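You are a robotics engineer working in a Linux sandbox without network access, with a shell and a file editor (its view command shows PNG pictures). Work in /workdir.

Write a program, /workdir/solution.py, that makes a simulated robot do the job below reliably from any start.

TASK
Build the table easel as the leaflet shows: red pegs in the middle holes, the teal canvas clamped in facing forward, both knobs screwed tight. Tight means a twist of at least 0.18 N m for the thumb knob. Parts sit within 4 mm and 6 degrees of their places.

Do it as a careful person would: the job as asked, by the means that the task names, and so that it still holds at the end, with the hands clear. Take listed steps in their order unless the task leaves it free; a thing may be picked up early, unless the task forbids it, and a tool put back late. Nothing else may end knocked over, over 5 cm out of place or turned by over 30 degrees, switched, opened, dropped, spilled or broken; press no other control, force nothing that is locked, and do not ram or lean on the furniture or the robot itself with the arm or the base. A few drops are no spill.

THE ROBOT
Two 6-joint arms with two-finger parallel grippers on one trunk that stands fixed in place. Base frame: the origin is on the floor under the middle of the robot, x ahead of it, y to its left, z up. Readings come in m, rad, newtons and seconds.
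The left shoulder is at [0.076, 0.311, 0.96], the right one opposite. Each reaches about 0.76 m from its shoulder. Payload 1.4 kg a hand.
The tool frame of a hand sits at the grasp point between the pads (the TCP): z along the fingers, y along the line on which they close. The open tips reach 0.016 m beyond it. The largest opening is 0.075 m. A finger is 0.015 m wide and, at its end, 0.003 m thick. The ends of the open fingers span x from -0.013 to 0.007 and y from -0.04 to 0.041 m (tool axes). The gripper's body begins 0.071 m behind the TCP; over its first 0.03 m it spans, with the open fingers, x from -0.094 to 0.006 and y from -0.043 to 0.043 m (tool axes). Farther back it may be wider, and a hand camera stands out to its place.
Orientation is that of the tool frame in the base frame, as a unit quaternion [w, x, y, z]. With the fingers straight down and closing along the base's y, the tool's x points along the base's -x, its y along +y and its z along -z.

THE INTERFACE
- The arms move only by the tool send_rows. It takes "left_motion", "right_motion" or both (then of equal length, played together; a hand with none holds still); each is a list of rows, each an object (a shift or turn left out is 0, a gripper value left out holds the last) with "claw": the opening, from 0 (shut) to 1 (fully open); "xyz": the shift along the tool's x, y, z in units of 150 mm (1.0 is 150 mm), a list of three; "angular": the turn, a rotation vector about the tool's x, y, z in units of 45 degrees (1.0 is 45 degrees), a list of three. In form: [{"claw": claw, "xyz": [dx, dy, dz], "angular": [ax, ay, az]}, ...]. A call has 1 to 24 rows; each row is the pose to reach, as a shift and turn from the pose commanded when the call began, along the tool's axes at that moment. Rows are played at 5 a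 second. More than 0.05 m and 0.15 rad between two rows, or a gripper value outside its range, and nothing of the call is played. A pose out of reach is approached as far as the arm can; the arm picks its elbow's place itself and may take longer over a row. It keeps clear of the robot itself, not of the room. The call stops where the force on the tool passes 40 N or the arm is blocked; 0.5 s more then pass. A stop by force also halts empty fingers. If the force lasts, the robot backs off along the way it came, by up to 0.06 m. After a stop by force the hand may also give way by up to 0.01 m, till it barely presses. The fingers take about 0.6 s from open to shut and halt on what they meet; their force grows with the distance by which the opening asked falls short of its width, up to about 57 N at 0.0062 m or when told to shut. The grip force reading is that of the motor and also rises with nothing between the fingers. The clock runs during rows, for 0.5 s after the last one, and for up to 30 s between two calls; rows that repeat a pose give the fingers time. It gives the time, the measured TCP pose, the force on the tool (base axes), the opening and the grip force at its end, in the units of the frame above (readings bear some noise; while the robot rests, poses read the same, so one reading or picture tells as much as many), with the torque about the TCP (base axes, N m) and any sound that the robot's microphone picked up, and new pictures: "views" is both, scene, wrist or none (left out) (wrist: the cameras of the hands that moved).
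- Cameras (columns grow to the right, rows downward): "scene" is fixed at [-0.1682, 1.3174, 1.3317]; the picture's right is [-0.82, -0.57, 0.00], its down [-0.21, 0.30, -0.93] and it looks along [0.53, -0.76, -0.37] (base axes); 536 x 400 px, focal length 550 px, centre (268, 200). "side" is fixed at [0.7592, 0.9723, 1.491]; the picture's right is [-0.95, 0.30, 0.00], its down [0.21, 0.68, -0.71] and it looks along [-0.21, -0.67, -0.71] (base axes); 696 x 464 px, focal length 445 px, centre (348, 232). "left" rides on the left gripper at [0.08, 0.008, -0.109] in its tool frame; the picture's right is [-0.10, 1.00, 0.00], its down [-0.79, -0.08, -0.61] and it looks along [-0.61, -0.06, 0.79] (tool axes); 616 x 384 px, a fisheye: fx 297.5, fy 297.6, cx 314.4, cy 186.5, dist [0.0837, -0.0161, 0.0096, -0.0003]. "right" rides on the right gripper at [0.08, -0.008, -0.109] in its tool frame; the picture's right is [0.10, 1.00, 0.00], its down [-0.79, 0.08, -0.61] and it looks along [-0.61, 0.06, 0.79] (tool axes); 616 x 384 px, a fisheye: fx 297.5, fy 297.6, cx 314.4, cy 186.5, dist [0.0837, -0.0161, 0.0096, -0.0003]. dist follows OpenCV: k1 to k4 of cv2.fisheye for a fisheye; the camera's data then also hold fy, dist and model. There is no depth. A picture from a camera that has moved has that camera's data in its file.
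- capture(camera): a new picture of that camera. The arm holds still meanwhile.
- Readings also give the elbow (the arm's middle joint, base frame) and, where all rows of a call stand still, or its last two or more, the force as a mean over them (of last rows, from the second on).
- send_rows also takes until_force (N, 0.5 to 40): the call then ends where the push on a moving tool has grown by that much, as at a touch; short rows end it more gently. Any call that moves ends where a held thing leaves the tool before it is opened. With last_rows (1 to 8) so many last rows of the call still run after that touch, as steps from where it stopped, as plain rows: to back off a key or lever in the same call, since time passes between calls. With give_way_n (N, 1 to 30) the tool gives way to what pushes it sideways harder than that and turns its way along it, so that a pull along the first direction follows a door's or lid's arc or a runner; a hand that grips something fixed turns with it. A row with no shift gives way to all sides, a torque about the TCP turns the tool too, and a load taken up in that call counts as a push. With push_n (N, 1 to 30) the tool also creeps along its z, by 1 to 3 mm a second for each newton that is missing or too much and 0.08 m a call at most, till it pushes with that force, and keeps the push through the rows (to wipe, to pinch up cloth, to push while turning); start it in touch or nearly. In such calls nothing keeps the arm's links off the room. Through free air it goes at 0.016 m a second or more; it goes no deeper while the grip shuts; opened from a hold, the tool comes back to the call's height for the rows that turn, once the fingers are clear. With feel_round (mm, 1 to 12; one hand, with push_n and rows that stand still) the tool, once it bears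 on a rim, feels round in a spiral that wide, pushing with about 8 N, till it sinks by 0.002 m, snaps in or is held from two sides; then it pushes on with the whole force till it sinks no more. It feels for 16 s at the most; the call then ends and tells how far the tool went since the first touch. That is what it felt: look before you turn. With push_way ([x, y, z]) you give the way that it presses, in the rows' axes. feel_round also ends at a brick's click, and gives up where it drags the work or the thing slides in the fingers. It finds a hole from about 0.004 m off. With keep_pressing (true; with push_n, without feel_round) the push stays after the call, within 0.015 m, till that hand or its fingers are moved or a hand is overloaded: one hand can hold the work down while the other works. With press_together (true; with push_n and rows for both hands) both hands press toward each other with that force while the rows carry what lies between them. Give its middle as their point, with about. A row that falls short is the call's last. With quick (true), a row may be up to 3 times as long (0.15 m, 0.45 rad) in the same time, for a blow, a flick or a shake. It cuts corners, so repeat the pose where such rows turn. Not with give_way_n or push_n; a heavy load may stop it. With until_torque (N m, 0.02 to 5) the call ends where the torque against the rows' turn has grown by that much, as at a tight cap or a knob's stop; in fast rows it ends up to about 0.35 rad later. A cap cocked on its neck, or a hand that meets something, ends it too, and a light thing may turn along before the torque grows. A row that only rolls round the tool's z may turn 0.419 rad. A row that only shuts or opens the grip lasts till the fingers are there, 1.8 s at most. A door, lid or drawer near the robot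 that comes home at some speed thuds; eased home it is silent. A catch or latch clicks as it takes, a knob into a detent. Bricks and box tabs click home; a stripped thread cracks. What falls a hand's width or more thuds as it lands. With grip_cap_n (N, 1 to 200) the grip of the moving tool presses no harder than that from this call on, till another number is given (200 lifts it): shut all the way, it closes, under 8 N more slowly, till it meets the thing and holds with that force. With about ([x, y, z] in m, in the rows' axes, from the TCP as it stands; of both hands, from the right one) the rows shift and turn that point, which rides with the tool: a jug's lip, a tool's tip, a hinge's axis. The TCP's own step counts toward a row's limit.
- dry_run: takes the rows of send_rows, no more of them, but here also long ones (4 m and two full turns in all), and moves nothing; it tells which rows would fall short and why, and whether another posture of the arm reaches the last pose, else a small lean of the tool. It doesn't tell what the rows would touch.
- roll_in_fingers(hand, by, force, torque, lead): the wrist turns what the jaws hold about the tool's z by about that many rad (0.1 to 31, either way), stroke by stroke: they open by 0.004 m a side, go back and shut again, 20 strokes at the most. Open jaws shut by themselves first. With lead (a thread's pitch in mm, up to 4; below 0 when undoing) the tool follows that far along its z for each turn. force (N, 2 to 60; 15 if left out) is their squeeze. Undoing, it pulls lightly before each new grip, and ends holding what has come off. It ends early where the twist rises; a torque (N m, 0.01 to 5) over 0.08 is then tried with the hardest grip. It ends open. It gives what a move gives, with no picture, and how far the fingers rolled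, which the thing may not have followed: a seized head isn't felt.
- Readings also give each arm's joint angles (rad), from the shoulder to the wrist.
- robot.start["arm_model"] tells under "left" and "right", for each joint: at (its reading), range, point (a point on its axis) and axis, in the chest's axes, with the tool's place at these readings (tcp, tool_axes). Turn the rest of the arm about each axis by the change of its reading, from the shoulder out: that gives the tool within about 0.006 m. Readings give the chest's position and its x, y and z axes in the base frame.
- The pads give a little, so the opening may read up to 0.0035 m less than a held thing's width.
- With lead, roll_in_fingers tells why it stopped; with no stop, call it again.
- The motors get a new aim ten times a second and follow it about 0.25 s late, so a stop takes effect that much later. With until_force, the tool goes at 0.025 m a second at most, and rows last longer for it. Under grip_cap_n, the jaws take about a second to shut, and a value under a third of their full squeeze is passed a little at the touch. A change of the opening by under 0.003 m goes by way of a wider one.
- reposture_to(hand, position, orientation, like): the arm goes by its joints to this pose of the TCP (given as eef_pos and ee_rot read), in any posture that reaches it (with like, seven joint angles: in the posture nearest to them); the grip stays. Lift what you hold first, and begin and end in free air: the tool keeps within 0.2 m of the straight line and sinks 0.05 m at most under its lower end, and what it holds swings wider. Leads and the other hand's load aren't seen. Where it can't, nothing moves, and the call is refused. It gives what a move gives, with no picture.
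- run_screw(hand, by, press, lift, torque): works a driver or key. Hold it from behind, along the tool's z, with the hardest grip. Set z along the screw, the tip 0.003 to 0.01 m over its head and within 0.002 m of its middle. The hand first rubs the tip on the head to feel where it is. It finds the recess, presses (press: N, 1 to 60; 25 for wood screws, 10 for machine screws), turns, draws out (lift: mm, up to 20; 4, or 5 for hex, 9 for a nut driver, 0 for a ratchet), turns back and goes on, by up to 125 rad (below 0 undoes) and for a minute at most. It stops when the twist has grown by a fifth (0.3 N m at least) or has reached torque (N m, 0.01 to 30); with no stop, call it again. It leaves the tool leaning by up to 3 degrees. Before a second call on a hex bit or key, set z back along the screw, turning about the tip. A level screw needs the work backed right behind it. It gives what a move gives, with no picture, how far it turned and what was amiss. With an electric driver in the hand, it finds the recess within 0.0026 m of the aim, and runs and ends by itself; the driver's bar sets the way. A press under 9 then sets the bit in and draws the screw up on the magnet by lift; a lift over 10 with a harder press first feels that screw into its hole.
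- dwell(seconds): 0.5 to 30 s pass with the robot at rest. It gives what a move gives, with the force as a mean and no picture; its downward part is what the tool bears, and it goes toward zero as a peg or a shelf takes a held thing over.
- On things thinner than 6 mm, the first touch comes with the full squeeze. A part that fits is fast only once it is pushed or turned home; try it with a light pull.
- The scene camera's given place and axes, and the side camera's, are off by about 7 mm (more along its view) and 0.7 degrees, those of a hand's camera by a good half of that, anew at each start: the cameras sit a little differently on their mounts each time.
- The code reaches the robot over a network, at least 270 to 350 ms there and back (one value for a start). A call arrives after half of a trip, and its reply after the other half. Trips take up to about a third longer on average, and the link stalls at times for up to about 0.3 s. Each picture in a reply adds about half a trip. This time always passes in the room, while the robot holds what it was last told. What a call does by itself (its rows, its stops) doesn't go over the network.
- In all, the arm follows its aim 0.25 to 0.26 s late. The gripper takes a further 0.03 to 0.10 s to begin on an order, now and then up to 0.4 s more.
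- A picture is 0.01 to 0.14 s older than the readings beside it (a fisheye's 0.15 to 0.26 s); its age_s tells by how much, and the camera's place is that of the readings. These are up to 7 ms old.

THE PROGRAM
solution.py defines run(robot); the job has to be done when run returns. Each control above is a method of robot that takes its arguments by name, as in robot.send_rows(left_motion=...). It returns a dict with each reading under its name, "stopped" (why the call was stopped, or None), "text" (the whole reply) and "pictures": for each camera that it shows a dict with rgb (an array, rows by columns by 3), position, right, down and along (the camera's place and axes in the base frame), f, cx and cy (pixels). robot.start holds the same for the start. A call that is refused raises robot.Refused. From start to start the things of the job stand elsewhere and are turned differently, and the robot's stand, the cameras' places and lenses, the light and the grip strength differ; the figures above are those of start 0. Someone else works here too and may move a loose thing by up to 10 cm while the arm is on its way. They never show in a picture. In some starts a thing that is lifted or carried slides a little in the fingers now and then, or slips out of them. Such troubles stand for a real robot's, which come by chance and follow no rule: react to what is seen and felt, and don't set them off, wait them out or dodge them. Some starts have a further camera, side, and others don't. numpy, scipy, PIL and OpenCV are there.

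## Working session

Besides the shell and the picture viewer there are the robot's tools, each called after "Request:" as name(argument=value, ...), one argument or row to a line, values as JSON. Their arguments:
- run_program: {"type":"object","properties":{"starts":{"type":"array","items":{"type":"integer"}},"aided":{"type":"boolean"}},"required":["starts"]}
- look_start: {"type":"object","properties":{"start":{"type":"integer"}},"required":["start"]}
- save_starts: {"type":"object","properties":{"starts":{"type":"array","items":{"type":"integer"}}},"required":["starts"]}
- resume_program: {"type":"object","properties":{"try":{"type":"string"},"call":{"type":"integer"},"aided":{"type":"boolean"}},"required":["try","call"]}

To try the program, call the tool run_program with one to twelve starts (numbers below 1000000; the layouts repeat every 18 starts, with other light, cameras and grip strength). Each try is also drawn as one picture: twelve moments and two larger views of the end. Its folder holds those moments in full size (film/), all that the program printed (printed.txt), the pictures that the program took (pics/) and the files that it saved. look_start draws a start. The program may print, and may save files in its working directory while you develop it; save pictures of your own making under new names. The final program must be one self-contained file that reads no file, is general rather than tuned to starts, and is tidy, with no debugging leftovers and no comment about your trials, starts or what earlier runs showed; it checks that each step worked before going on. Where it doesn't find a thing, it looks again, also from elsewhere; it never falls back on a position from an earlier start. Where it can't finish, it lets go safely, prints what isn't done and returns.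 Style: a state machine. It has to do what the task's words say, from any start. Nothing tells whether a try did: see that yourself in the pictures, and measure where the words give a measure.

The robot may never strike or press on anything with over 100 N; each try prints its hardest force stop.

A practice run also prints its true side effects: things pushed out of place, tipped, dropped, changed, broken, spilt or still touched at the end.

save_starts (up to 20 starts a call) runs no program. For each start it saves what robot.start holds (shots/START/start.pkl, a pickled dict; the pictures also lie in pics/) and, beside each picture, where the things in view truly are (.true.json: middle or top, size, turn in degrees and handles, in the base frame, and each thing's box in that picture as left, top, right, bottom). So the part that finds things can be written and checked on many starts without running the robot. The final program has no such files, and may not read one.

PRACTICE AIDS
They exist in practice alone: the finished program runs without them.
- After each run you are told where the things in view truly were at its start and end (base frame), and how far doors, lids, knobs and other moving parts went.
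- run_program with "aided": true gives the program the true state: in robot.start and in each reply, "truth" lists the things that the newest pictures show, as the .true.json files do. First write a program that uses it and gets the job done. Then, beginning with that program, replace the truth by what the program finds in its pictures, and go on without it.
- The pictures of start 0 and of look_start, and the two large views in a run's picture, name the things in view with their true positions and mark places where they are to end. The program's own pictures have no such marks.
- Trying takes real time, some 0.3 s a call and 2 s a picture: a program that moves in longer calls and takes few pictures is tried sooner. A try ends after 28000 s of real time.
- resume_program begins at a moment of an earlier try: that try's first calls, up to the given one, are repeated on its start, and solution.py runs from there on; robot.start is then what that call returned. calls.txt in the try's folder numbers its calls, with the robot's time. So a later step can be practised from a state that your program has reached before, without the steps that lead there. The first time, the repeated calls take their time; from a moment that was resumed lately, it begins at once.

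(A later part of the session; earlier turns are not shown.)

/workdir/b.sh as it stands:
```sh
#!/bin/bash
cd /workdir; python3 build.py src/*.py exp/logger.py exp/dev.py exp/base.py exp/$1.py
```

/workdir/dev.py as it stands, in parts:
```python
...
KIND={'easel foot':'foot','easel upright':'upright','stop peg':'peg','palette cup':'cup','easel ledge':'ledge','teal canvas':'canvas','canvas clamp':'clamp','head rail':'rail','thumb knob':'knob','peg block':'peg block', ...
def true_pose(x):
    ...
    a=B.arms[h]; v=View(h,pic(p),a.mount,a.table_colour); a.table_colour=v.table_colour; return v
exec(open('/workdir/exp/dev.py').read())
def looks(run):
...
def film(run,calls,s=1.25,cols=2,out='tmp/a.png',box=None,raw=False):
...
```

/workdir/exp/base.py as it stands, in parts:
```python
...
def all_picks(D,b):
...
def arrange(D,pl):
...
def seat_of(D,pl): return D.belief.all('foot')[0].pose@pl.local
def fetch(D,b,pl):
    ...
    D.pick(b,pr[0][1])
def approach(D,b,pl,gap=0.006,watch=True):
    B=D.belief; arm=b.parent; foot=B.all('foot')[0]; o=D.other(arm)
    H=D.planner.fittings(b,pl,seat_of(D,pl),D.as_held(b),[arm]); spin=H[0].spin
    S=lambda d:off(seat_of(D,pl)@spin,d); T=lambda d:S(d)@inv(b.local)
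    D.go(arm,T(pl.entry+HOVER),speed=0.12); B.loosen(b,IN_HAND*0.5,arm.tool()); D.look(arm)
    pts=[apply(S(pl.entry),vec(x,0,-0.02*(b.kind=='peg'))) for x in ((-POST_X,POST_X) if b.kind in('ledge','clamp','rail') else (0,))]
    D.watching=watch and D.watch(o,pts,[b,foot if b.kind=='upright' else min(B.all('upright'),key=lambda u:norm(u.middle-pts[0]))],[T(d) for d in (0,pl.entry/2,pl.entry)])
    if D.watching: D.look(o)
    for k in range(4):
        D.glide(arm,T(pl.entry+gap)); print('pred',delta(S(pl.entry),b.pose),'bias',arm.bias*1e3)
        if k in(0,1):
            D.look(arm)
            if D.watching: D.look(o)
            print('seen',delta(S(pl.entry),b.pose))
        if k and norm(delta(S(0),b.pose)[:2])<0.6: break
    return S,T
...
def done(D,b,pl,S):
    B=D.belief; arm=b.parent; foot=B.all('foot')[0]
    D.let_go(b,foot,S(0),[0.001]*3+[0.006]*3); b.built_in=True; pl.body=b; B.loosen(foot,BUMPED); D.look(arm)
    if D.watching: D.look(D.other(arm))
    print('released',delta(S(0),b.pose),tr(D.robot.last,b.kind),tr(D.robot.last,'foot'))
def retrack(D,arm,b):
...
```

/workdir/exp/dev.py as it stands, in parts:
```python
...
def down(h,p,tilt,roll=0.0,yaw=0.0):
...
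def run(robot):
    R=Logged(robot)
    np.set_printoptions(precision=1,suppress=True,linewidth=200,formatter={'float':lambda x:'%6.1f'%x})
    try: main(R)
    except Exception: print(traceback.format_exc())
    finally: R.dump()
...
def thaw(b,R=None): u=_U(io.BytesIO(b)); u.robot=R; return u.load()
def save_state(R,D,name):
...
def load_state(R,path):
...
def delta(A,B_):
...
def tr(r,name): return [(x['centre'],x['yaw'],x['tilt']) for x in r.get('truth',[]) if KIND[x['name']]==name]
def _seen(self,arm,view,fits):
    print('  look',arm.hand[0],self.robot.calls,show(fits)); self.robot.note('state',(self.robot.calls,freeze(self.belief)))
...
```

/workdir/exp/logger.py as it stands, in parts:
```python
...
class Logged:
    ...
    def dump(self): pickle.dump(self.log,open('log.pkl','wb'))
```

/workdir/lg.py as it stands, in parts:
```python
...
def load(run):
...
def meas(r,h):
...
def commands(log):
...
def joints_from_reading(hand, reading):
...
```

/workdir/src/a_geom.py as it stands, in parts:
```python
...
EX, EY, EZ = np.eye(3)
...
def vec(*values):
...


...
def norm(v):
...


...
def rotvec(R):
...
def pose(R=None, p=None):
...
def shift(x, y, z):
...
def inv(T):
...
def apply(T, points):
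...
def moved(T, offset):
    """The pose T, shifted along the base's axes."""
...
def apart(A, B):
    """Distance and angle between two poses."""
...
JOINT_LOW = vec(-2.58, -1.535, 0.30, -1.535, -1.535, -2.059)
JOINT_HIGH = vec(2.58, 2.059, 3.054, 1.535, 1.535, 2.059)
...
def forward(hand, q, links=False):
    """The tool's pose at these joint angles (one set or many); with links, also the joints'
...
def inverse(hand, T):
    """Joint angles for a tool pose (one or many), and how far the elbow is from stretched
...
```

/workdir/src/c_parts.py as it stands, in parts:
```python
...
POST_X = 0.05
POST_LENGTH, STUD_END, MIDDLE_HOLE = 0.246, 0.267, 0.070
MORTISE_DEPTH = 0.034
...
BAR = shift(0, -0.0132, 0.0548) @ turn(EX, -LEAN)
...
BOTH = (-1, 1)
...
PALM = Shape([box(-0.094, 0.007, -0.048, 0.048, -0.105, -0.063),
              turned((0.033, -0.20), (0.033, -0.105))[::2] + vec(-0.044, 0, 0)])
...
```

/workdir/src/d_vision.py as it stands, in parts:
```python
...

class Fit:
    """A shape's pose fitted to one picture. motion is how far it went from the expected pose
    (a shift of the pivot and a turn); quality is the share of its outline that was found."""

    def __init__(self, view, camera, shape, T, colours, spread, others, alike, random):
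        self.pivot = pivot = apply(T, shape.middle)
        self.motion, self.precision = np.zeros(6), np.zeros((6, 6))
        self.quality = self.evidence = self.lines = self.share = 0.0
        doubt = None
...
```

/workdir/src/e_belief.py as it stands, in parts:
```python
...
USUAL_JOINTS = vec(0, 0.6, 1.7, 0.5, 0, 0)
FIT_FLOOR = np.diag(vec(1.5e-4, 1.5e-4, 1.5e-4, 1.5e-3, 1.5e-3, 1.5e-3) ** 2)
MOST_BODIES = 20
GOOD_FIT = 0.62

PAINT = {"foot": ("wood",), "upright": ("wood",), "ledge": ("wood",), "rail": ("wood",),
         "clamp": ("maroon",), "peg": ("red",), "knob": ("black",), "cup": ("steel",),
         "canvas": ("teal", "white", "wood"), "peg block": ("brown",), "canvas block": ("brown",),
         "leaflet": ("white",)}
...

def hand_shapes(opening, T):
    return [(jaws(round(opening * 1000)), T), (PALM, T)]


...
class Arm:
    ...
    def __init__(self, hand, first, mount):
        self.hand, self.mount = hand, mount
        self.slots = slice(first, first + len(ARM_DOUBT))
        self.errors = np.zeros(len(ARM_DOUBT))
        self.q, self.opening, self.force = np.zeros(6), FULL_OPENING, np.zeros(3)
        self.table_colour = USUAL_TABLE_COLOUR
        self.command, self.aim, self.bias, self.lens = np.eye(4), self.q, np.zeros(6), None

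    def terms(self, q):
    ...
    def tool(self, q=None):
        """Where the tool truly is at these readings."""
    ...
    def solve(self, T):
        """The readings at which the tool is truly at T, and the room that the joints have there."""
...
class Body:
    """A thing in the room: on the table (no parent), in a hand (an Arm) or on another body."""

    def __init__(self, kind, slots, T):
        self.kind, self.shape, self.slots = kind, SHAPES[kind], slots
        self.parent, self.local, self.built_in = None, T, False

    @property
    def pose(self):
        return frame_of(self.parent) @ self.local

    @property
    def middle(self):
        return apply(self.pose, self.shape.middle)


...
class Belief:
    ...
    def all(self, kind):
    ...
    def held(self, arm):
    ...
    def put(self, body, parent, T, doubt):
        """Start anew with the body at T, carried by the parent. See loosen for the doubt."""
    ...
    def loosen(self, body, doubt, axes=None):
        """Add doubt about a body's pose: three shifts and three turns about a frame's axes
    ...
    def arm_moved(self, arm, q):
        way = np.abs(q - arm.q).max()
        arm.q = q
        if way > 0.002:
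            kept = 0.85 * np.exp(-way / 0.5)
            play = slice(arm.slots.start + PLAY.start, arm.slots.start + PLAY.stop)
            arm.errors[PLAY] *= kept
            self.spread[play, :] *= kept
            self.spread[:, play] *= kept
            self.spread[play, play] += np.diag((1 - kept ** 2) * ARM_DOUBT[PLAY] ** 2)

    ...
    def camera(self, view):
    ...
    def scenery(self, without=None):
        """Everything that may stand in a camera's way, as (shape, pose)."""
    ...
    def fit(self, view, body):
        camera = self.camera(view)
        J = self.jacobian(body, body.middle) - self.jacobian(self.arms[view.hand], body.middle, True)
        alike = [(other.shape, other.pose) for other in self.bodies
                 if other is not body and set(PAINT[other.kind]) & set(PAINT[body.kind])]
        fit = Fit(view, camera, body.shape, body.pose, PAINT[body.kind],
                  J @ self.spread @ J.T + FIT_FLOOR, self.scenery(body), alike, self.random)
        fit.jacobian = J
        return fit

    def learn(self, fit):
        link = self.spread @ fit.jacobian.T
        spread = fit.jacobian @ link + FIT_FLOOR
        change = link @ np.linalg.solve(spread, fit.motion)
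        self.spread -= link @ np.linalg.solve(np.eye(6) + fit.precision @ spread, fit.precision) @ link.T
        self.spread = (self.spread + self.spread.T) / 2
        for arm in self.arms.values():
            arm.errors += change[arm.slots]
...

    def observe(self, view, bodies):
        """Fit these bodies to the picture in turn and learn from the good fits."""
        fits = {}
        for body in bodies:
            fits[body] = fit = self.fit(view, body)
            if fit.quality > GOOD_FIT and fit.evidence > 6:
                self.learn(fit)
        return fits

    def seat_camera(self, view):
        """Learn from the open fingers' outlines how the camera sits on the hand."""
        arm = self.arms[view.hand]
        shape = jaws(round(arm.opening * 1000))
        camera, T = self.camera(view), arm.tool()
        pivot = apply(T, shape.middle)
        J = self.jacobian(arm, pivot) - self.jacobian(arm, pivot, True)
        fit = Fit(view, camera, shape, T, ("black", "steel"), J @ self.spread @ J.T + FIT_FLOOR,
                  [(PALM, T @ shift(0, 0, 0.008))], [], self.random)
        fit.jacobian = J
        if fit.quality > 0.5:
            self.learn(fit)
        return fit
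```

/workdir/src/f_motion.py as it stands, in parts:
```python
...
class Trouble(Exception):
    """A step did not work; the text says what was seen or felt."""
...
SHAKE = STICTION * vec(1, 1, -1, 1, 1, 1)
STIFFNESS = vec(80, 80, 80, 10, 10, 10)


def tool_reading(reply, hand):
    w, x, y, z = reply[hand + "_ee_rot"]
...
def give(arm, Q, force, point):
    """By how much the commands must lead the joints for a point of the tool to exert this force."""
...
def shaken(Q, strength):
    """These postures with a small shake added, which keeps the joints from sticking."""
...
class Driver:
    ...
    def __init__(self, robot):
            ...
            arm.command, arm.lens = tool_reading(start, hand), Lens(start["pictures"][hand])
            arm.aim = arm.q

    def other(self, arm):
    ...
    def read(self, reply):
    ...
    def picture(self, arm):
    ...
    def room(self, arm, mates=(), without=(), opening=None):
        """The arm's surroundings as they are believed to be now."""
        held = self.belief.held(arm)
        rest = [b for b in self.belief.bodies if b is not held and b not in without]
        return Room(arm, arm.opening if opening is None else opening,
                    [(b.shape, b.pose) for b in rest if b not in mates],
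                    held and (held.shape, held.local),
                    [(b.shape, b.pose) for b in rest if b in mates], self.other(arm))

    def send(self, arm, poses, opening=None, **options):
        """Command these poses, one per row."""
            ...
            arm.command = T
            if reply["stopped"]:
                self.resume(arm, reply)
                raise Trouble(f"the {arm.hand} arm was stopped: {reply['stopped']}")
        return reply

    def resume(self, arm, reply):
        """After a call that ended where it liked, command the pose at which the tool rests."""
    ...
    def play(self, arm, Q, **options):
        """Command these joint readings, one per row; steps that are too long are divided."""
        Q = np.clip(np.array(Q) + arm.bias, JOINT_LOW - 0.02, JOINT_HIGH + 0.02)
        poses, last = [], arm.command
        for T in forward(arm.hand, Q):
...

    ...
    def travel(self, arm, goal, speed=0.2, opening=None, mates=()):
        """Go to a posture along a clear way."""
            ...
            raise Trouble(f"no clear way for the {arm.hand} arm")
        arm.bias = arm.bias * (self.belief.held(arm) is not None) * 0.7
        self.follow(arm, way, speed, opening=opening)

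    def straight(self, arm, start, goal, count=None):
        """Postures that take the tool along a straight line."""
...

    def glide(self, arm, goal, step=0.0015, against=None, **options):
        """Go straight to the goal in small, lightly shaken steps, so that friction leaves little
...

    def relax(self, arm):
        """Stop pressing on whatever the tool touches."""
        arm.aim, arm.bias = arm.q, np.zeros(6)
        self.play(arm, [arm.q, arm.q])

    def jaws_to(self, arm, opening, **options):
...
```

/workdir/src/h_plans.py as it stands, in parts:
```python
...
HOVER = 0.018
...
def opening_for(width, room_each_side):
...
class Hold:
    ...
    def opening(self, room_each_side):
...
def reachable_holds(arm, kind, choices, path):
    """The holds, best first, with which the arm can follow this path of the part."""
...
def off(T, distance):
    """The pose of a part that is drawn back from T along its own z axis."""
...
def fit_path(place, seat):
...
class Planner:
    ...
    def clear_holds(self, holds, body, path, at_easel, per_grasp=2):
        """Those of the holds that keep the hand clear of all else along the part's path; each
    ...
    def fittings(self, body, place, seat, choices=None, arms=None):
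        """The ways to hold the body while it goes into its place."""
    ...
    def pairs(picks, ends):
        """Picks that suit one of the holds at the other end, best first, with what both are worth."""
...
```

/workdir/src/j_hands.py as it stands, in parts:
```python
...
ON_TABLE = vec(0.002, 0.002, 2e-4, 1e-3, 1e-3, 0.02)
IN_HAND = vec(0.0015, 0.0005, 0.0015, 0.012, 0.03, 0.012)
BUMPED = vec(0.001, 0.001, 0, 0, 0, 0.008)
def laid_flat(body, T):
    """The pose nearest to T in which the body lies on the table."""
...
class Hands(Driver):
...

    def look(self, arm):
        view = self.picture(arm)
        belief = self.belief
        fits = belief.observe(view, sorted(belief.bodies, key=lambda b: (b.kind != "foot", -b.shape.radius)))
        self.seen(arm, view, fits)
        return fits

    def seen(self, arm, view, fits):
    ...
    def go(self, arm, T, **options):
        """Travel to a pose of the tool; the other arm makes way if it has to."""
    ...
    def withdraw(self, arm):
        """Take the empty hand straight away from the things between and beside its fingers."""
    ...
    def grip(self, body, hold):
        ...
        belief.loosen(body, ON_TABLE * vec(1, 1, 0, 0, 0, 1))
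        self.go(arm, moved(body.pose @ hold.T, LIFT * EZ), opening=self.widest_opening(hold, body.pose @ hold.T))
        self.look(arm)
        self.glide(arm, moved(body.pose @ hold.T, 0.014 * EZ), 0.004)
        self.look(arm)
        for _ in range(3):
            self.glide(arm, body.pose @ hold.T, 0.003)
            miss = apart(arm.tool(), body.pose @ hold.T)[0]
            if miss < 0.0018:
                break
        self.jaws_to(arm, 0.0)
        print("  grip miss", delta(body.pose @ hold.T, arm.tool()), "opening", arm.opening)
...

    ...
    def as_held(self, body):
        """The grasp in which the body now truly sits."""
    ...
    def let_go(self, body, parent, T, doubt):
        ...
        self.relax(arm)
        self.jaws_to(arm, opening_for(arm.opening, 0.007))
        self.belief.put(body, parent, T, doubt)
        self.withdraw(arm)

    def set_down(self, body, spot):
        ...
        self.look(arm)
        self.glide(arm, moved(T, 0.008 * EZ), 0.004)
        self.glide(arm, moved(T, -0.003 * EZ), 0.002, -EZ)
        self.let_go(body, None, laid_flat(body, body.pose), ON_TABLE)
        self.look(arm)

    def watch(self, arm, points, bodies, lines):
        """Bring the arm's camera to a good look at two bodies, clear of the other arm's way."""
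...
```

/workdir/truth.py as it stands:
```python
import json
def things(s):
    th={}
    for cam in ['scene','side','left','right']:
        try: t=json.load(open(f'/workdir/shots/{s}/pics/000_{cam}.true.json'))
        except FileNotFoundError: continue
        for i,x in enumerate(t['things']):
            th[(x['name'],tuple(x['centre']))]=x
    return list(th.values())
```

```bash
cd /workdir; export OMP_NUM_THREADS=1; cat exp/e7.py; cat > t.py <<'E'
from dev import *
for s in (0,5,10):
  log=load('runs/012_start%d'%s); G={}
  for i,h,c,r in commands(log):
    kw=log[i][1]; n=len(kw[h+'_motion'])
    if n==6:
        qj=joints_from_reading(h,r[h+'_joint angles']); qc=inverse(h,c)[0]
        G.setdefault((h,np.sign((qj-qc)[1])),[]).append(np.r_[(qj-qc)*1e3,(meas(r,h)[:3,3]-c[:3,3])*1e3,rotvec(meas(r,h)@inv(c))*1e3])
  for k,v in G.items(): v=np.array(v); print(s,k[0],len(v),v.std(0))
  X=np.vstack([np.array(v)-np.mean(v,0) for k,v in G.items() if k[0]=='left']); print((np.corrcoef(X.T)[:6,:6]*10).round(0).tolist())
E
python3 t.py
```

```text
def main(R):
    D=Driver(R); L=D.arms['left']; rng=np.random.default_rng(1)
    import hashlib
    k=int(open('/workdir/tmp/which').read()) if 0 else {'0':0,'18':1,'36':2,'54':3}.get(os.getcwd().split('start')[-1],None)
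    print(os.getcwd(),k)
    goal=[down('left',vec(0.52,0.2,0.97),78),down('left',vec(0.40,0.2,1.03),10),down('left',vec(0.58,0.1,0.95),48),down('left',vec(0.45,0.15,0.90),0)][k]
    q=L.solve(goal)[0]; D.travel(L,q); print(np.degrees(q))
    def alt(amp,pat=SHAKE,hold=1): return np.repeat(q+(amp*(-1)**np.arange(len(amp)))[:,None]*pat,hold,0)
    S={'A':lambda:alt(np.linspace(2,.6,11)),
       'B':lambda:alt(np.linspace(2.6,.4,21)),
       'C':lambda:alt(np.linspace(1.8,.4,10),hold=2),
       'D':lambda:alt(np.linspace(2,.6,11),SHAKE*vec(1,1,1,-1.5,1,1)),
       'E':lambda:q+np.r_[-2,-2,-2,np.linspace(-2,0.8,12),0.8][:,None]*STICTION*vec(1,1,1,1,1,1),
       'F':lambda:alt(np.linspace(2,.6,11),SHAKE*vec(1,1,1,2,1,1)),
       'G':lambda:alt(np.linspace(1.6,0.9,15),SHAKE*vec(1,1,1,1.3,1,1))}
    for name,f in S.items():
        E=[];X=[]
        for rep in range(7):
            off=q+rng.normal(0,1.5,6)*STICTION
            D.play(L,np.vstack([off,off,f(),q])); E.append((L.q-q)*1e3); X.append((L.tool()[:3,3]-goal[:3,3])*1e3)
        E=np.array(E);X=np.array(X); print(name,'mean',E.mean(0),'sd',E.std(0),'xyz',X.mean(0),X.std(0))
0 left 12 [   3.0    2.4    2.4    3.9    4.2    2.0    0.4    0.8    0.7    1.7    1.7    2.2]
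0 left 12 [   2.0    3.6    3.7    6.2    3.1    2.3    0.6    0.5    1.0    2.1    2.2    1.7]
0 right 12 [   1.5    2.7    4.6    3.8    2.7    2.0    0.7    0.4    0.9    2.8    2.3    1.8]
0 right 12 [   1.7    3.4    7.4    5.0    3.1    1.9    0.9    0.6    1.1    2.5    3.0    1.7]
[[10.0, -1.0, -2.0, 2.0, -8.0, -4.0], [-1.0, 10.0, 3.0, -6.0, -0.0, 1.0], [-2.0, 3.0, 10.0, -8.0, -1.0, 0.0], [2.0, -6.0, -8.0, 10.0, 1.0, 0.0], [-8.0, -0.0, -1.0, 1.0, 10.0, 4.0], [-4.0, 1.0, 0.0, 0.0, 4.0, 10.0]]
5 left 12 [   2.3    4.4    3.7    4.6    2.5    2.1    0.8    0.7    0.7    2.3    1.9    2.4]
5 left 12 [   4.0    2.6    3.1    5.7    3.7    2.3    0.6    1.3    0.8    1.6    3.9    2.5]
5 right 12 [   2.0    3.5    3.4    3.4    2.8    2.6    0.8    0.8    1.0    1.5    3.3    1.8]
5 right 12 [   1.7    3.1    4.9    5.6    2.5    1.9    0.6    0.7    1.2    2.3    2.5    1.6]
[[10.0, 0.0, 0.0, 2.0, -8.0, -4.0], [0.0, 10.0, -5.0, -1.0, 0.0, 3.0], [0.0, -5.0, 10.0, -7.0, -2.0, 0.0], [2.0, -1.0, -7.0, 10.0, -1.0, -2.0], [-8.0, 0.0, -2.0, -1.0, 10.0, 4.0], [-4.0, 3.0, 0.0, -2.0, 4.0, 10.0]]
10 left 12 [   2.1    2.4    2.6    4.3    3.9    1.8    0.6    0.4    0.6    1.5    2.3    2.1]
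10 left 12 [   2.2    2.6    2.3    3.7    3.6    1.8    0.5    0.5    0.6    1.7    2.0    2.7]
10 right 12 [   1.3    3.8    5.3    3.6    2.3    1.9    0.8    0.6    1.0    1.1    1.7    1.8]
10 right 12 [   1.1    2.1    2.8    3.2    1.3    1.8    0.4    0.5    0.7    1.6    2.6    2.3]
[[10.0, -2.0, 3.0, -0.0, -8.0, 0.0], [-2.0, 10.0, -4.0, -4.0, 1.0, -1.0], [3.0, -4.0, 10.0, -6.0, -2.0, 2.0], [-0.0, -4.0, -6.0, 10.0, -1.0, -3.0], [-8.0, 1.0, -2.0, -1.0, 10.0, 2.0], [0.0, -1.0, 2.0, -3.0, 2.0, 10.0]]
```

```bash
cd /workdir; export OMP_NUM_THREADS=1; cat > exp/e11.py <<'E'
def main(R):
    D=load_state(R,'011_start5/ck_cal'); B=D.belief; a=D.arms['left']; rng=np.random.default_rng(1); out=[]
    for T in (down('left',(0.50,0.2,0.88),25,0),down('left',(0.40,0.16,0.90),55,0)):
        D.travel(a,a.solve(T)[0]); D.look(a); q=a.solve(T)[0]
        for k in range(20):
            G=moved(T,rng.normal(0,0.003,3)); u=q+inverse('left',G)[0]-inverse('left',T)[0]; amp=(1.2,1.6)[k>=10]
            Q=np.vstack([np.linspace(a.aim,u,4)[1:],np.tile(u,(7,1))]); a.aim=u
            D.play(a,shaken(Q,amp*np.r_[1,1,1,1,1,1,0.9,0.7,0.5,0])); v=D.picture(a); B.observe(v,sorted(B.bodies,key=lambda b:-b.shape.radius))
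            out.append((u,a.q.copy(),joints_(R.log[-2][2]),inv(B.all('foot')[0].pose)@a.tool(),B.all('foot')[0].pose))
    pickle.dump(out,open('rep.pkl','wb'))
def joints_(r): return r['left_joint angles']
E
sed -i 's/^def _seen(self,arm,view,fits):/_out=None\ndef print(*a,**k):\n    global _out\n    import builtins\n    if not os.getcwd().startswith("\/workdir\/runs") and "start" not in os.getcwd(): return builtins.print(*a,**k)\n    _out=_out or open("log.txt","w"); builtins.print(*a,file=_out,flush=True)\ndef say(*a):\n    import builtins; builtins.print(*a); print(*a)\ndef _seen(self,arm,view,fits):/; s/except Exception: print(traceback.format_exc())/except Exception as e: print(traceback.format_exc()); say("FAILED",repr(e))/' exp/dev.py; ./b.sh e11; head -3 runs/011_start5/calls.txt; sed -n 24,28p runs/011_start5/calls.txt | cut -c1-150; grep -n "start" runs/009_start18/printed.txt | head -2
```

```text
built 1993 lines
1 3.7 s send_rows
2 6.4 s send_rows
3 6.7 s capture
24 46.2 s capture
25 48.6 s send_rows
26 48.9 s capture
27 58.0 s send_rows
28 58.3 s capture
1:/workdir/runs/009_start18 1
```

Request:
resume_program(
  try="011_start5",
  call=26,
  aided=true,
)

```text
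start 5: the program ran to its end; ended at 202 s after 84 calls; force stops 0; side effects: none; picture: runs/013_start5/film.png
truly, at the start (base frame, m): easel foot middle [0.511, 0.158, 0.769], turned -88.0 degrees; easel upright middle [0.474, 0.339, 0.747], turned -97.0 degrees; stop peg middle [0.534, -0.037, 0.747], turned 66.0 degrees; palette cup middle [0.429, -0.203, 0.754], turned 31.0 degrees; easel upright middle [0.47, 0.418, 0.747], turned -96.0 degrees; stop peg middle [0.62, -0.239, 0.747], turned 166.0 degrees; palette cup middle [0.614, -0.312, 0.754], turned -18.0 degrees; easel ledge middle [0.47, 0.512, 0.75], turned -7.0 degrees; teal canvas middle [0.664, -0.067, 0.797], turned -112.0 degrees; canvas clamp middle [0.416, -0.015, 0.749], turned -11.0 degrees; head rail middle [0.514, -0.116, 0.746], turned 175.0 degrees; thumb knob middle [0.391, -0.113, 0.75], turned -3.0 degrees; thumb knob middle [0.351, -0.165, 0.75], turned -51.0 degrees; peg block middle [0.562, -0.225, 0.753], turned -90.0 degrees; canvas block middle [0.664, -0.067, 0.753], turned -112.0 degrees
truly, at the end (base frame, m): easel foot middle [0.511, 0.158, 0.769], turned -88.0 degrees; easel upright middle [0.474, 0.339, 0.747], turned -97.0 degrees; stop peg middle [0.534, -0.037, 0.747], turned 66.0 degrees; palette cup middle [0.429, -0.203, 0.754], turned 31.0 degrees; easel upright middle [0.47, 0.418, 0.747], turned -96.0 degrees; stop peg middle [0.62, -0.239, 0.747], turned 166.0 degrees; palette cup middle [0.614, -0.312, 0.754], turned -18.0 degrees; easel ledge middle [0.47, 0.512, 0.75], turned -7.0 degrees; teal canvas middle [0.664, -0.067, 0.797], turned -112.0 degrees; canvas clamp middle [0.416, -0.015, 0.749], turned -11.0 degrees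; head rail middle [0.514, -0.116, 0.746], turned 175.0 degrees; thumb knob middle [0.391, -0.113, 0.75], turned -3.0 degrees; thumb knob middle [0.351, -0.165, 0.75], turned -51.0 degrees; canvas block middle [0.664, -0.067, 0.753], turned -112.0 degrees; peg block middle [0.562, -0.225, 0.753], turned -90.0 degrees
```

```bash
cd /workdir; export OMP_NUM_THREADS=1; ls runs | tail -2; cat > t.py <<'E'
from dev import *
import glob
o=pickle.load(open(glob.glob('runs/013*/rep.pkl')[0],'rb'))
def d6(A,B_): return np.r_[(B_[:3,3]-A[:3,3])*1e3,rotvec(B_@inv(A))*1e3]
for seg in (o[:10],o[10:20],o[20:30],o[30:]):
    F=seg[-1][4]
    U=np.array([d6(forward('left',x[0]),F@x[3]) for x in seg]); Q=np.array([d6(forward('left',x[1]),F@x[3]) for x in seg]); UQ=np.array([d6(forward('left',x[0]),forward('left',x[1])) for x in seg])
    print('true-cmd ',U.std(0,ddof=1),' joints',np.array([inverse('left',F@x[3])[0]-x[0] for x in seg]).std(0,ddof=1)*1e3); print('true-read',Q.std(0,ddof=1)); print('read-cmd ',UQ.std(0,ddof=1)); print()
E
python3 t.py
```

```text
012_start5
013_start5
true-cmd  [   0.8    0.7    1.6    2.1    2.9    2.3]  joints [   1.5    4.2    3.5    3.9    2.3    1.1]
true-read [   0.2    0.6    0.1    0.5    0.5    1.7]
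read-cmd  [   0.8    0.5    1.5    1.8    2.7    1.7]

true-cmd  [   1.2    0.8    1.0    2.0    2.4    1.5]  joints [   1.7    3.2    4.0    3.3    1.9    1.8]
true-read [   0.1    0.5    0.2    0.5    0.4    1.2]
read-cmd  [   1.2    0.4    0.9    1.7    2.3    1.6]

true-cmd  [   1.1    0.9    0.9    1.7    3.2    3.1]  joints [   2.7    4.3    2.4    5.5    2.8    1.4]
true-read [   0.2    0.5    0.1    0.4    0.3    1.6]
read-cmd  [   1.0    0.5    0.9    1.5    3.0    2.0]

true-cmd  [   0.6    0.6    0.7    1.4    2.2    2.4]  joints [   2.0    4.1    2.6    3.6    2.1    2.5]
true-read [   0.1    0.2    0.1    0.3    0.2    0.8]
read-cmd  [   0.7    0.5    0.7    1.2    2.1    2.1]
```

```bash
cd /workdir; export OMP_NUM_THREADS=1; cat > t.py <<'E'
from dev import *
film('runs/011_start10',[28,34],s=1.25,cols=2,out='tmp/b.png'); film('runs/011_start5',[56,60],s=1.25,cols=2)
cv2.imwrite('tmp/a.png',np.vstack([cv2.imread('tmp/b.png'),cv2.imread('tmp/a.png')]))
D=thaw(open('runs/011_start10/ck_got_upright0.pkl','rb').read())[1]; B=D.belief; b=B.held(D.arms['left']); pl=D.steps[0][0]
seat=B.all('foot')[0].pose@pl.local
H=reachable_holds(b.parent,'upright',D.as_held(b),fit_path(pl,seat)); print([h.worth for h in H]); print(D.planner.clear_holds(H,b,fit_path(pl,seat),True),[h.gap for h in H],H[0].opening(0.007),b.local)
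E
python3 t.py
```

```text
[np.float64(0.9700733151468719)]
[] [np.float64(-0.0025103883598455775)] 0.015 [[   0.0    0.0   -1.0    0.1]
 [   1.0    0.0   -0.0    0.0]
 [  -0.0   -1.0    0.0    0.0]
 [   0.0    0.0    0.0    1.0]]
```

View /workdir/tmp/a.png

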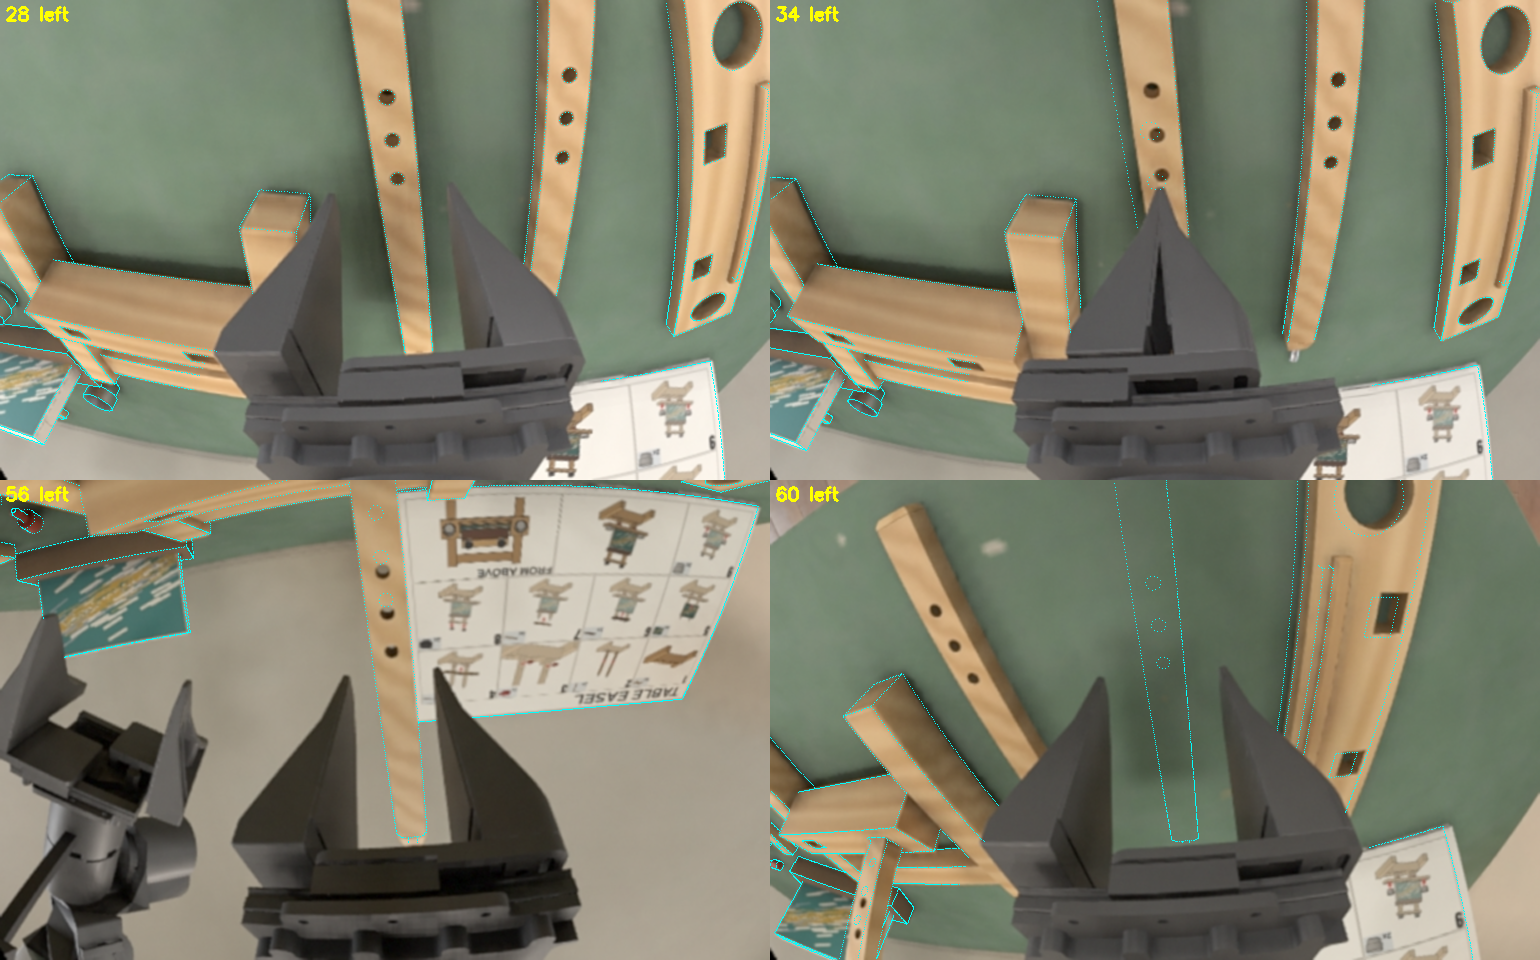

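```bash
cd /workdir; export OMP_NUM_THREADS=1; cat > t.py <<'E'
from dev import *
log=[l for l in load('runs/011_start10') if l[0]!='note']
for k in (31,32,33):
    n,kw,r=log[k]; print(k,n,len(kw.get('left_motion',[])),r['stopped'],r['left_opening'],r['left_grasp_force'],r['left_eef_pos'],[l for l in r['text'].split('\n') if not l.startswith(('left_','right_','chest'))])
E
python3 t.py
```

```text
31 send_rows 12 None 0.0461 0.1 [0.4289, 0.494, 0.757] ['time_s: 67.4', "left joints allow a turn about the tool's z of: [1.571, -2.618]"]
32 send_rows 2 None 0.019 52.0 [0.4288, 0.4941, 0.7568] ['time_s: 68.9', "left joints allow a turn about the tool's z of: [1.571, -2.618]"]
33 send_rows 6 None 0.0 40.1 [0.4279, 0.494, 0.7917] ['time_s: 71.0', "left joints allow a turn about the tool's z of: [1.571, -2.618]"]
```

```bash
cd /workdir; export OMP_NUM_THREADS=1; python3 - <<'E'
import re
def sub(f,old,new,cnt=1):
    s=open(f).read(); assert old in s,(f,old); open(f,'w').write(s.replace(old,new,cnt))
# belief
sub('src/e_belief.py','''FIT_FLOOR = np.diag(vec(1.5e-4, 1.5e-4, 1.5e-4, 1.5e-3, 1.5e-3, 1.5e-3) ** 2)
''','''PLAY_KEPT = vec(0.75, 1, 1, 1, 0.97, 0.97)
''')
sub('src/e_belief.py','''def hand_shapes(''','''def fit_floor(camera, shape, T):
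    """The covariance of the error that all of a shape's edges in one picture share."""
    ray = apply(T, shape.middle) - camera[:3, 3]
    across = 1e-4 + 8e-4 * norm(ray) + 3e-3 * norm(ray) ** 2
    floor = np.diag(np.repeat([across, 1e-3 + across / shape.radius / 2], 3) ** 2)
    floor[:3, :3] += np.outer(ray, ray) * (across / shape.radius / 2) ** 2
    return floor


def hand_shapes(''')
sub('src/e_belief.py','''            kept = 0.85 * np.exp(-way / 0.5)
''','''            kept = PLAY_KEPT * np.exp(-way / 0.6)
''')
sub('src/e_belief.py','''            self.spread[play, :] *= kept
''','''            self.spread[play, :] *= kept[:, None]
''')
sub('src/e_belief.py','''        fit = Fit(view, camera, body.shape, body.pose, PAINT[body.kind],
                  J @ self.spread @ J.T + FIT_FLOOR, self.scenery(body), alike, self.random)
        fit.jacobian = J
''','''        floor = fit_floor(camera, body.shape, body.pose)
        fit = Fit(view, camera, body.shape, body.pose, PAINT[body.kind],
                  J @ self.spread @ J.T + floor, self.scenery(body), alike, self.random)
        fit.jacobian, fit.floor = J, floor
''')
sub('src/e_belief.py','spread = fit.jacobian @ link + FIT_FLOOR','spread = fit.jacobian @ link + fit.floor')
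sub('src/e_belief.py','''        fit = Fit(view, camera, shape, T, ("black", "steel"), J @ self.spread @ J.T + FIT_FLOOR,
                  [(PALM, T @ shift(0, 0, 0.008))], [], self.random)
        fit.jacobian = J
''','''        floor = fit_floor(camera, shape, T)
        fit = Fit(view, camera, shape, T, ("black", "steel"), J @ self.spread @ J.T + floor,
                  [(PALM, T @ shift(0, 0, 0.008))], [], self.random)
        fit.jacobian, fit.floor = J, floor
''')
sub('src/e_belief.py','''            fits[body] = fit = self.fit(view, body)
            if fit.quality > GOOD_FIT and fit.evidence > 6:
                self.learn(fit)
        return fits
''','''            fit = self.fit(view, body)
            if fit.quality < 0.75 and fit.lines > 12:
                before = self.spread.copy()
                self.unsettle(body)
                wider = self.fit(view, body)
                if wider.quality > max(GOOD_FIT, fit.quality + 0.15):
                    fit = wider
                else:
                    self.spread = before
            if fit.good:
                self.learn(fit)
            fits[body] = fit
        return fits

    def unsettle(self, body):
        """Allow for the body having been pushed, or having slid in the fingers."""
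        if body.parent is None:
            self.loosen(body, (0.006, 0.006, 0, 0, 0, 0.06))
        elif isinstance(body.parent, Arm):
            self.loosen(body, (0.004, 0.0005, 0.004, 0.02, 0.12, 0.02), body.parent.tool())
        else:
            self.loosen(body, (0.002, 0.002, 0.008, 0.04, 0.03, 0.01), body.pose)
''')
sub('src/e_belief.py','GOOD_FIT = 0.62\n','')
sub('src/d_vision.py','''class Fit:''','''GOOD_FIT = 0.62


class Fit:''')
s=open('src/d_vision.py').read()
s+='''
    @property
    def good(self):
        return self.quality > GOOD_FIT and self.evidence > 6
'''
open('src/d_vision.py','w').write(s)
sub('src/e_belief.py','''        self.command, self.aim, self.bias, self.lens = np.eye(4), self.q, np.zeros(6), None
''','''        self.command, self.aim, self.lens = np.eye(4), self.q, None
        self.bias, self.rests = np.zeros(6), 0
''')
# motion
sub('src/f_motion.py','''STIFFNESS = vec(80, 80, 80, 10, 10, 10)
''','''STIFFNESS = vec(80, 80, 80, 10, 10, 10)
DROOP = vec(0, 1.5, 3.3, -1, 0, 0) * 1e-3
WEIGHT = {"upright": 0.4, "ledge": 1.1, "canvas": 0.6, "clamp": 0.5, "rail": 0.2}
''')
sub('src/f_motion.py','''        Q = np.clip(np.array(Q) + arm.bias, JOINT_LOW - 0.02, JOINT_HIGH + 0.02)
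''','''        Q, held = np.array(Q) + arm.bias - DROOP, self.belief.held(arm)
        if held:
            Q += give(arm, Q, WEIGHT.get(held.kind, 0.0) * EZ, apply(held.local, held.shape.middle))
        Q = np.clip(Q, JOINT_LOW - 0.02, JOINT_HIGH + 0.02)
''')
sub('src/f_motion.py','''        arm.bias = arm.bias * (self.belief.held(arm) is not None) * 0.7
''','''        arm.bias, arm.rests = np.zeros(6), 0
''')
s=open('src/f_motion.py').read()
old=s[s.index('    def glide('):s.index('    def relax(')]
new='''    def glide(self, arm, goal, step=0.002, shake=1.3, push=None, **options):
        """Go straight to the goal in small, shaken steps, so that friction leaves little of a
        miss. push is a force and the point of the tool that is to exert it."""
        start = arm.tool(arm.aim)
        distance, angle = apart(start, goal)
        Q = self.straight(arm, start, goal, 2 + int(max(distance / step, angle / 0.02)))[1:]
        arm.aim, tail = Q[-1], shake * vec(1, 1, 0.9, 0.75, 0.55, 0)
        Q = shaken(np.vstack([Q, np.tile(Q[-1], (6, 1))]), np.r_[np.full(len(Q), shake), tail])
        return self.play(arm, Q + (give(arm, Q, *push) if push else 0), **options)

    def hover(self, arm, goal, step=0.004):
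        """Glide to a goal in free air, and make up from then on for the sag that shows there."""
        self.glide(arm, goal, step)
        arm.rests = min(arm.rests + 1, 4)
        arm.bias = arm.bias + (arm.aim - arm.q) / (arm.rests + 0.7)

'''
s=s.replace(old,new)
s=s.replace('''        arm.aim, arm.bias = arm.q, np.zeros(6)
        self.play(arm, [arm.q, arm.q])''','''        arm.aim = arm.q
        self.play(arm, [arm.q, arm.q])''')
s=s.replace('''            if reply["stopped"]:
                self.resume(arm, reply)
                raise Trouble(f"the {arm.hand} arm was stopped: {reply['stopped']}")
''','''            held = self.belief.held(arm)
            if reply["stopped"]:
                self.resume(arm, reply)
            if held and opening is None and arm.opening < 0.004:
                raise Trouble(f"the jaws are empty: the {held.kind} has slipped out")
            if reply["stopped"]:
                raise Trouble(f"the {arm.hand} arm was stopped: {reply['stopped']}")
''')
open('src/f_motion.py','w').write(s)
# hands
sub('src/j_hands.py','''        self.glide(arm, moved(body.pose @ hold.T, 0.014 * EZ), 0.004)
        self.look(arm)
        for _ in range(3):
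            self.glide(arm, body.pose @ hold.T, 0.003)
            miss = apart(arm.tool(), body.pose @ hold.T)[0]
            if miss < 0.0018:
                break
''','''        self.hover(arm, moved(body.pose @ hold.T, 0.018 * EZ))
        self.look(arm, body)
        for _ in range(3):
            self.glide(arm, body.pose @ hold.T, 0.004)
            if apart(arm.tool(), body.pose @ hold.T)[0] < 0.002:
                break
''')
sub('src/j_hands.py','''hold.T))
        self.look(arm)
''','''hold.T))
        self.look(arm, body)
''')
sub('src/j_hands.py','''    def look(self, arm):
        view = self.picture(arm)
        belief = self.belief
        fits = belief.observe(view, sorted(belief.bodies, key=lambda b: (b.kind != "foot", -b.shape.radius)))
        self.seen(arm, view, fits)
        return fits
''','''    def look(self, arm, needed=None):
        """Take a picture and learn from it where the things near the camera are."""
        view, belief = self.picture(arm), self.belief
        eye = belief.camera(view)[:3, 3]
        near = [b for b in belief.bodies if b is needed or norm(b.middle - eye) < 0.25 + 2 * b.shape.radius]
        fits = belief.observe(view, sorted(near, key=lambda b: (b.kind != "foot", -b.shape.radius)))
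        self.seen(arm, view, fits)
        if needed and fits[needed].quality < 0.3:
            raise Trouble(f"the {needed.kind} is not where it was")
        return fits
''')
sub('src/j_hands.py','''        self.glide(arm, moved(T, 0.008 * EZ), 0.004)
        self.glide(arm, moved(T, -0.003 * EZ), 0.002, -EZ)
''','''        self.hover(arm, moved(T, 0.008 * EZ))
        self.glide(arm, moved(T, -0.002 * EZ))
''')
sub('src/j_hands.py','''        self.glide(arm, moved(T, 0.008 * EZ), 0.004)
        self.glide(arm, moved(T, 0.004 * EZ))
        self.glide(arm, moved(T, -0.002 * EZ), against=-EZ)
''','''        self.hover(arm, moved(T, 0.008 * EZ))
        self.glide(arm, moved(T, -0.002 * EZ))
''')
sub('src/j_hands.py','''        self.jaws_to(arm, opening_for(arm.opening, 0.007))
        self.belief.put(body, parent, T, doubt)
''','''        self.jaws_to(arm, opening_for(arm.opening, 0.007))
        self.belief.put(body, parent, T, doubt)
        arm.bias = np.zeros(6)
''')
E
cat > src/k_fitting.py <<'E'
from j_hands import *

# ---------------------------------------------------------------- fitting a part into its place

GAP = 0.006
THREADED = ("ledge", "clamp", "rail")


class Fitting:
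    """A held part on its way into its place. Its depth is how far it still has to go."""

    def __init__(self, hands, body, place):
        self.hands, self.belief, self.body, self.place = hands, hands.belief, body, place
        self.arm, self.foot, self.watcher = body.parent, hands.belief.all("foot")[0], None
        holds = hands.planner.fittings(body, place, self.foot.pose @ place.local, hands.as_held(body), [self.arm])
        if not holds:
            raise Trouble(f"the {body.kind} cannot go into its place as it is held")
        self.spin = holds[0].spin
        self.uprights = sorted((b for b in self.belief.all("upright") if b.parent is self.foot),
                               key=lambda b: abs(b.local[0, 3] - place.local[0, 3]))

    def part_at(self, depth):
        """The part's pose at this depth, following the uprights as they truly stand."""
        T = self.foot.pose @ off(self.place.local, depth)
        if self.body.kind in THREADED + ("peg", "knob"):
            errors = []
            for upright in self.uprights[:1 + (self.body.kind in THREADED)]:
                ideal = self.foot.pose @ BAR @ shift(np.sign(upright.local[0, 3]) * POST_X, 0, -MORTISE_DEPTH)
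                level = min(apply(inv(ideal), T[:3, 3])[2], STUD_END) * EZ
                errors.append(apply(upright.pose, level) - apply(ideal, level))
            T = moved(T, np.mean(errors, axis=0))
        return T @ self.spin

    def tool_at(self, depth):
        return self.part_at(depth) @ inv(self.body.local)

    def depth(self):
        return (inv(self.part_at(0)) @ self.body.pose)[2, 3]

    def tips(self):
        """The points of the part that meet the easel first."""
        if self.body.kind in THREADED:
            return [apply(inv(self.place.local @ self.spin) @ BAR, (s * POST_X, 0, 0)) * vec(1, 1, 0) for s in BOTH]
        return [vec(0, 0, -0.02 * (self.body.kind == "peg"))]

    def miss(self):
        """How far those points are beside their way."""
        error = inv(self.part_at(self.depth())) @ self.body.pose
        return max(norm((apply(error, tip) - tip)[:2]) for tip in self.tips())

    def look(self):
        return [self.hands.look(arm)[self.body] for arm in (self.arm, self.watcher) if arm]

    def approach(self):
        hands, entry, other = self.hands, self.place.entry, self.hands.other(self.arm)
        hands.go(self.arm, self.tool_at(entry + HOVER), speed=0.12)
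        self.belief.loosen(self.body, IN_HAND / 2, self.arm.tool())
        hands.look(self.arm)
        mate = self.uprights[0] if self.body.kind != "upright" else self.foot
        if hands.watch(other, apply(self.part_at(entry), self.tips()), [self.body, mate],
                       [self.tool_at(d) for d in (0, entry / 2, entry)]):
            self.watcher = other
            hands.look(other)

    def line_up(self):
        for _ in range(3):
            self.hands.hover(self.arm, self.tool_at(self.place.entry + GAP))
            self.look()
            print("lined", delta(self.part_at(self.place.entry), self.body.pose), "bias", self.arm.bias * 1e3)
            if self.miss() < 0.0018 and abs(self.depth() - self.place.entry - GAP) < 0.003:
                return

    def advance(self, goal, force=0.0, stride=0.005):
        """Work the part in to this depth in short pushes, so that the soft wrist cannot cant it;
        shake harder while it sticks. Tells whether it got there."""
        stalls, least = 0, stride
        while stalls < 3:
            before = self.depth()
            aim = max(before - stride, goal - 0.002)
            push = -force * self.part_at(0)[:3, 2], apply(self.body.local, np.mean(self.tips(), axis=0))
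            self.hands.glide(self.arm, self.tool_at(aim), 0.003, 1.4 + 0.5 * stalls, push)
            print(" adv %.1f" % (aim * 1e3), delta(self.part_at(0), self.body.pose))
            if self.depth() < goal + 0.0005:
                return True
            stalls = stalls + 1 if before - self.depth() < 0.0012 else 0
            stride = min(stride * 1.6, 0.02) if self.depth() < aim + 0.002 else least
        return False

    def recheck(self):
        self.belief.loosen(self.foot, BUMPED)
        self.belief.loosen(self.body, IN_HAND * 0.7, self.arm.tool())
        self.look()
        print("seen", delta(self.part_at(0), self.body.pose), tr(self.hands.robot.last, self.body.kind))

    def enter(self, bite):
        entry = self.place.entry
        for _ in range(5):
            self.line_up()
            self.hands.glide(self.arm, self.tool_at(entry - 0.003), 0.002)
            print(" in", delta(self.part_at(0), self.body.pose))
            self.advance(entry - bite, 0.0, 0.004)
            self.recheck()
            if self.depth() < entry - bite + 0.002:
                return
            self.hands.glide(self.arm, self.tool_at(entry + GAP), 0.003)
        raise Trouble(f"the {self.body.kind} does not enter")

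    def release(self):
        hands, body, arm = self.hands, self.body, self.arm
        depth = max(self.depth(), 0.0)
        hands.relax(arm)
        hands.jaws_to(arm, opening_for(arm.opening, 0.007))
        self.belief.put(body, self.foot, self.part_at(depth / 2), np.zeros(6))
        self.belief.loosen(body, (0.001, 0.001, 0.0015 + depth / 2, 0.015, 0.015, 0.01), body.pose)
        self.belief.loosen(self.foot, BUMPED)
        arm.bias = np.zeros(6)
        self.look()
        print("released", delta(self.part_at(0), body.pose), tr(hands.robot.last, body.kind), tr(hands.robot.last, "foot"))
E
python3 - <<'E'
s=open('/workdir/exp/base.py').read()
s=s[:s.index('def approach(')]+'''def retrack(D,arm):
    "dev only: take the truth"
    r=D.robot.capture(camera=arm.hand); B=D.belief
    for k in set(KIND[x['name']] for x in r['truth'])-{'leaflet'}:
        xs=[x for x in r['truth'] if KIND[x['name']]==k]; bs=[b for b in B.all(k) if b.parent is None]
        for x in xs:
            if bs and min(norm(np.array(x['centre'])-b.middle) for b in B.all(k))>0.004 and x['foot_top_z'][0]<0.75:
                b=min(bs,key=lambda b:norm(np.array(x['centre'])-b.middle)+(min(norm(np.array(y['centre'])-b.middle) for y in xs)<0.004)); print('truth',k,x['centre'],x['yaw'],x['tilt'],'moved',(np.array(x['centre'])-b.middle)*1e3); B.put(b,None,true_pose(x),ON_TABLE)
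BITE={'upright':0.008,'peg':0.008,'ledge':0.02,'clamp':0.02,'rail':0.006,'cup':0.006,'canvas':0.003,'knob':0.002}
def install(D,pl,name):
    B=D.belief; P=D.planner; free=[b for b in B.all(pl.kind) if not b.built_in]
    F=P.fittings(free[0],pl,seat_of(D,pl)); say('==',name,D.robot.calls)
    if not F or F[0].worth<0.35 or pl.kind=='canvas' and not P.pairs(all_picks(D,free[0]),F):
        arrange(D,pl); save_state(D.robot,D,'pre_'+name); F=P.fittings(free[0],pl,seat_of(D,pl))
    b=max(free,key=lambda b:(P.pairs(all_picks(D,b),F)+[(0,)])[0][0])
    for _ in range(3):
        try:
            fetch(D,b,pl); D.F=Fitting(D,b,pl); D.F.approach(); break
        except Trouble as e:
            say('TROUBLE',e); arm=b.parent or D.last_arm
            if b.parent and arm.opening>0.004: raise
            B.put(b,None,laid_flat(b,b.pose),ON_TABLE); D.jaws_to(arm,0.05); retrack(D,arm)
    save_state(D.robot,D,'at_'+name)
def finish(D,name):
    F=D.F; pl=F.place; F.enter(BITE[pl.kind])
    if pl.entry>0.04: F.advance(pl.entry-0.04,0.0); F.recheck()
    F.advance(-0.001,1.0 if pl.kind in('upright','peg') else 0.0); F.recheck(); F.release(); F.body.built_in=True; pl.body=F.body; D.withdraw(F.arm); save_state(D.robot,D,name)
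def sequence(R,D,first,last):
    places=sum(D.steps,[])
    for k in range(first,last):
        pl=places[k]; name=pl.kind+str(k); install(D,pl,name); finish(D,name)
'''
open('/workdir/exp/base.py','w').write(s)
s=open('/workdir/exp/dev.py').read()
s=s.replace("def _seen(self,arm,view,fits):\n","def _seen(self,arm,view,fits):\n    self.last_arm=arm\n")
open('/workdir/exp/dev.py','w').write(s)
E
./b.sh e9
```

```text
built 2132 lines
```

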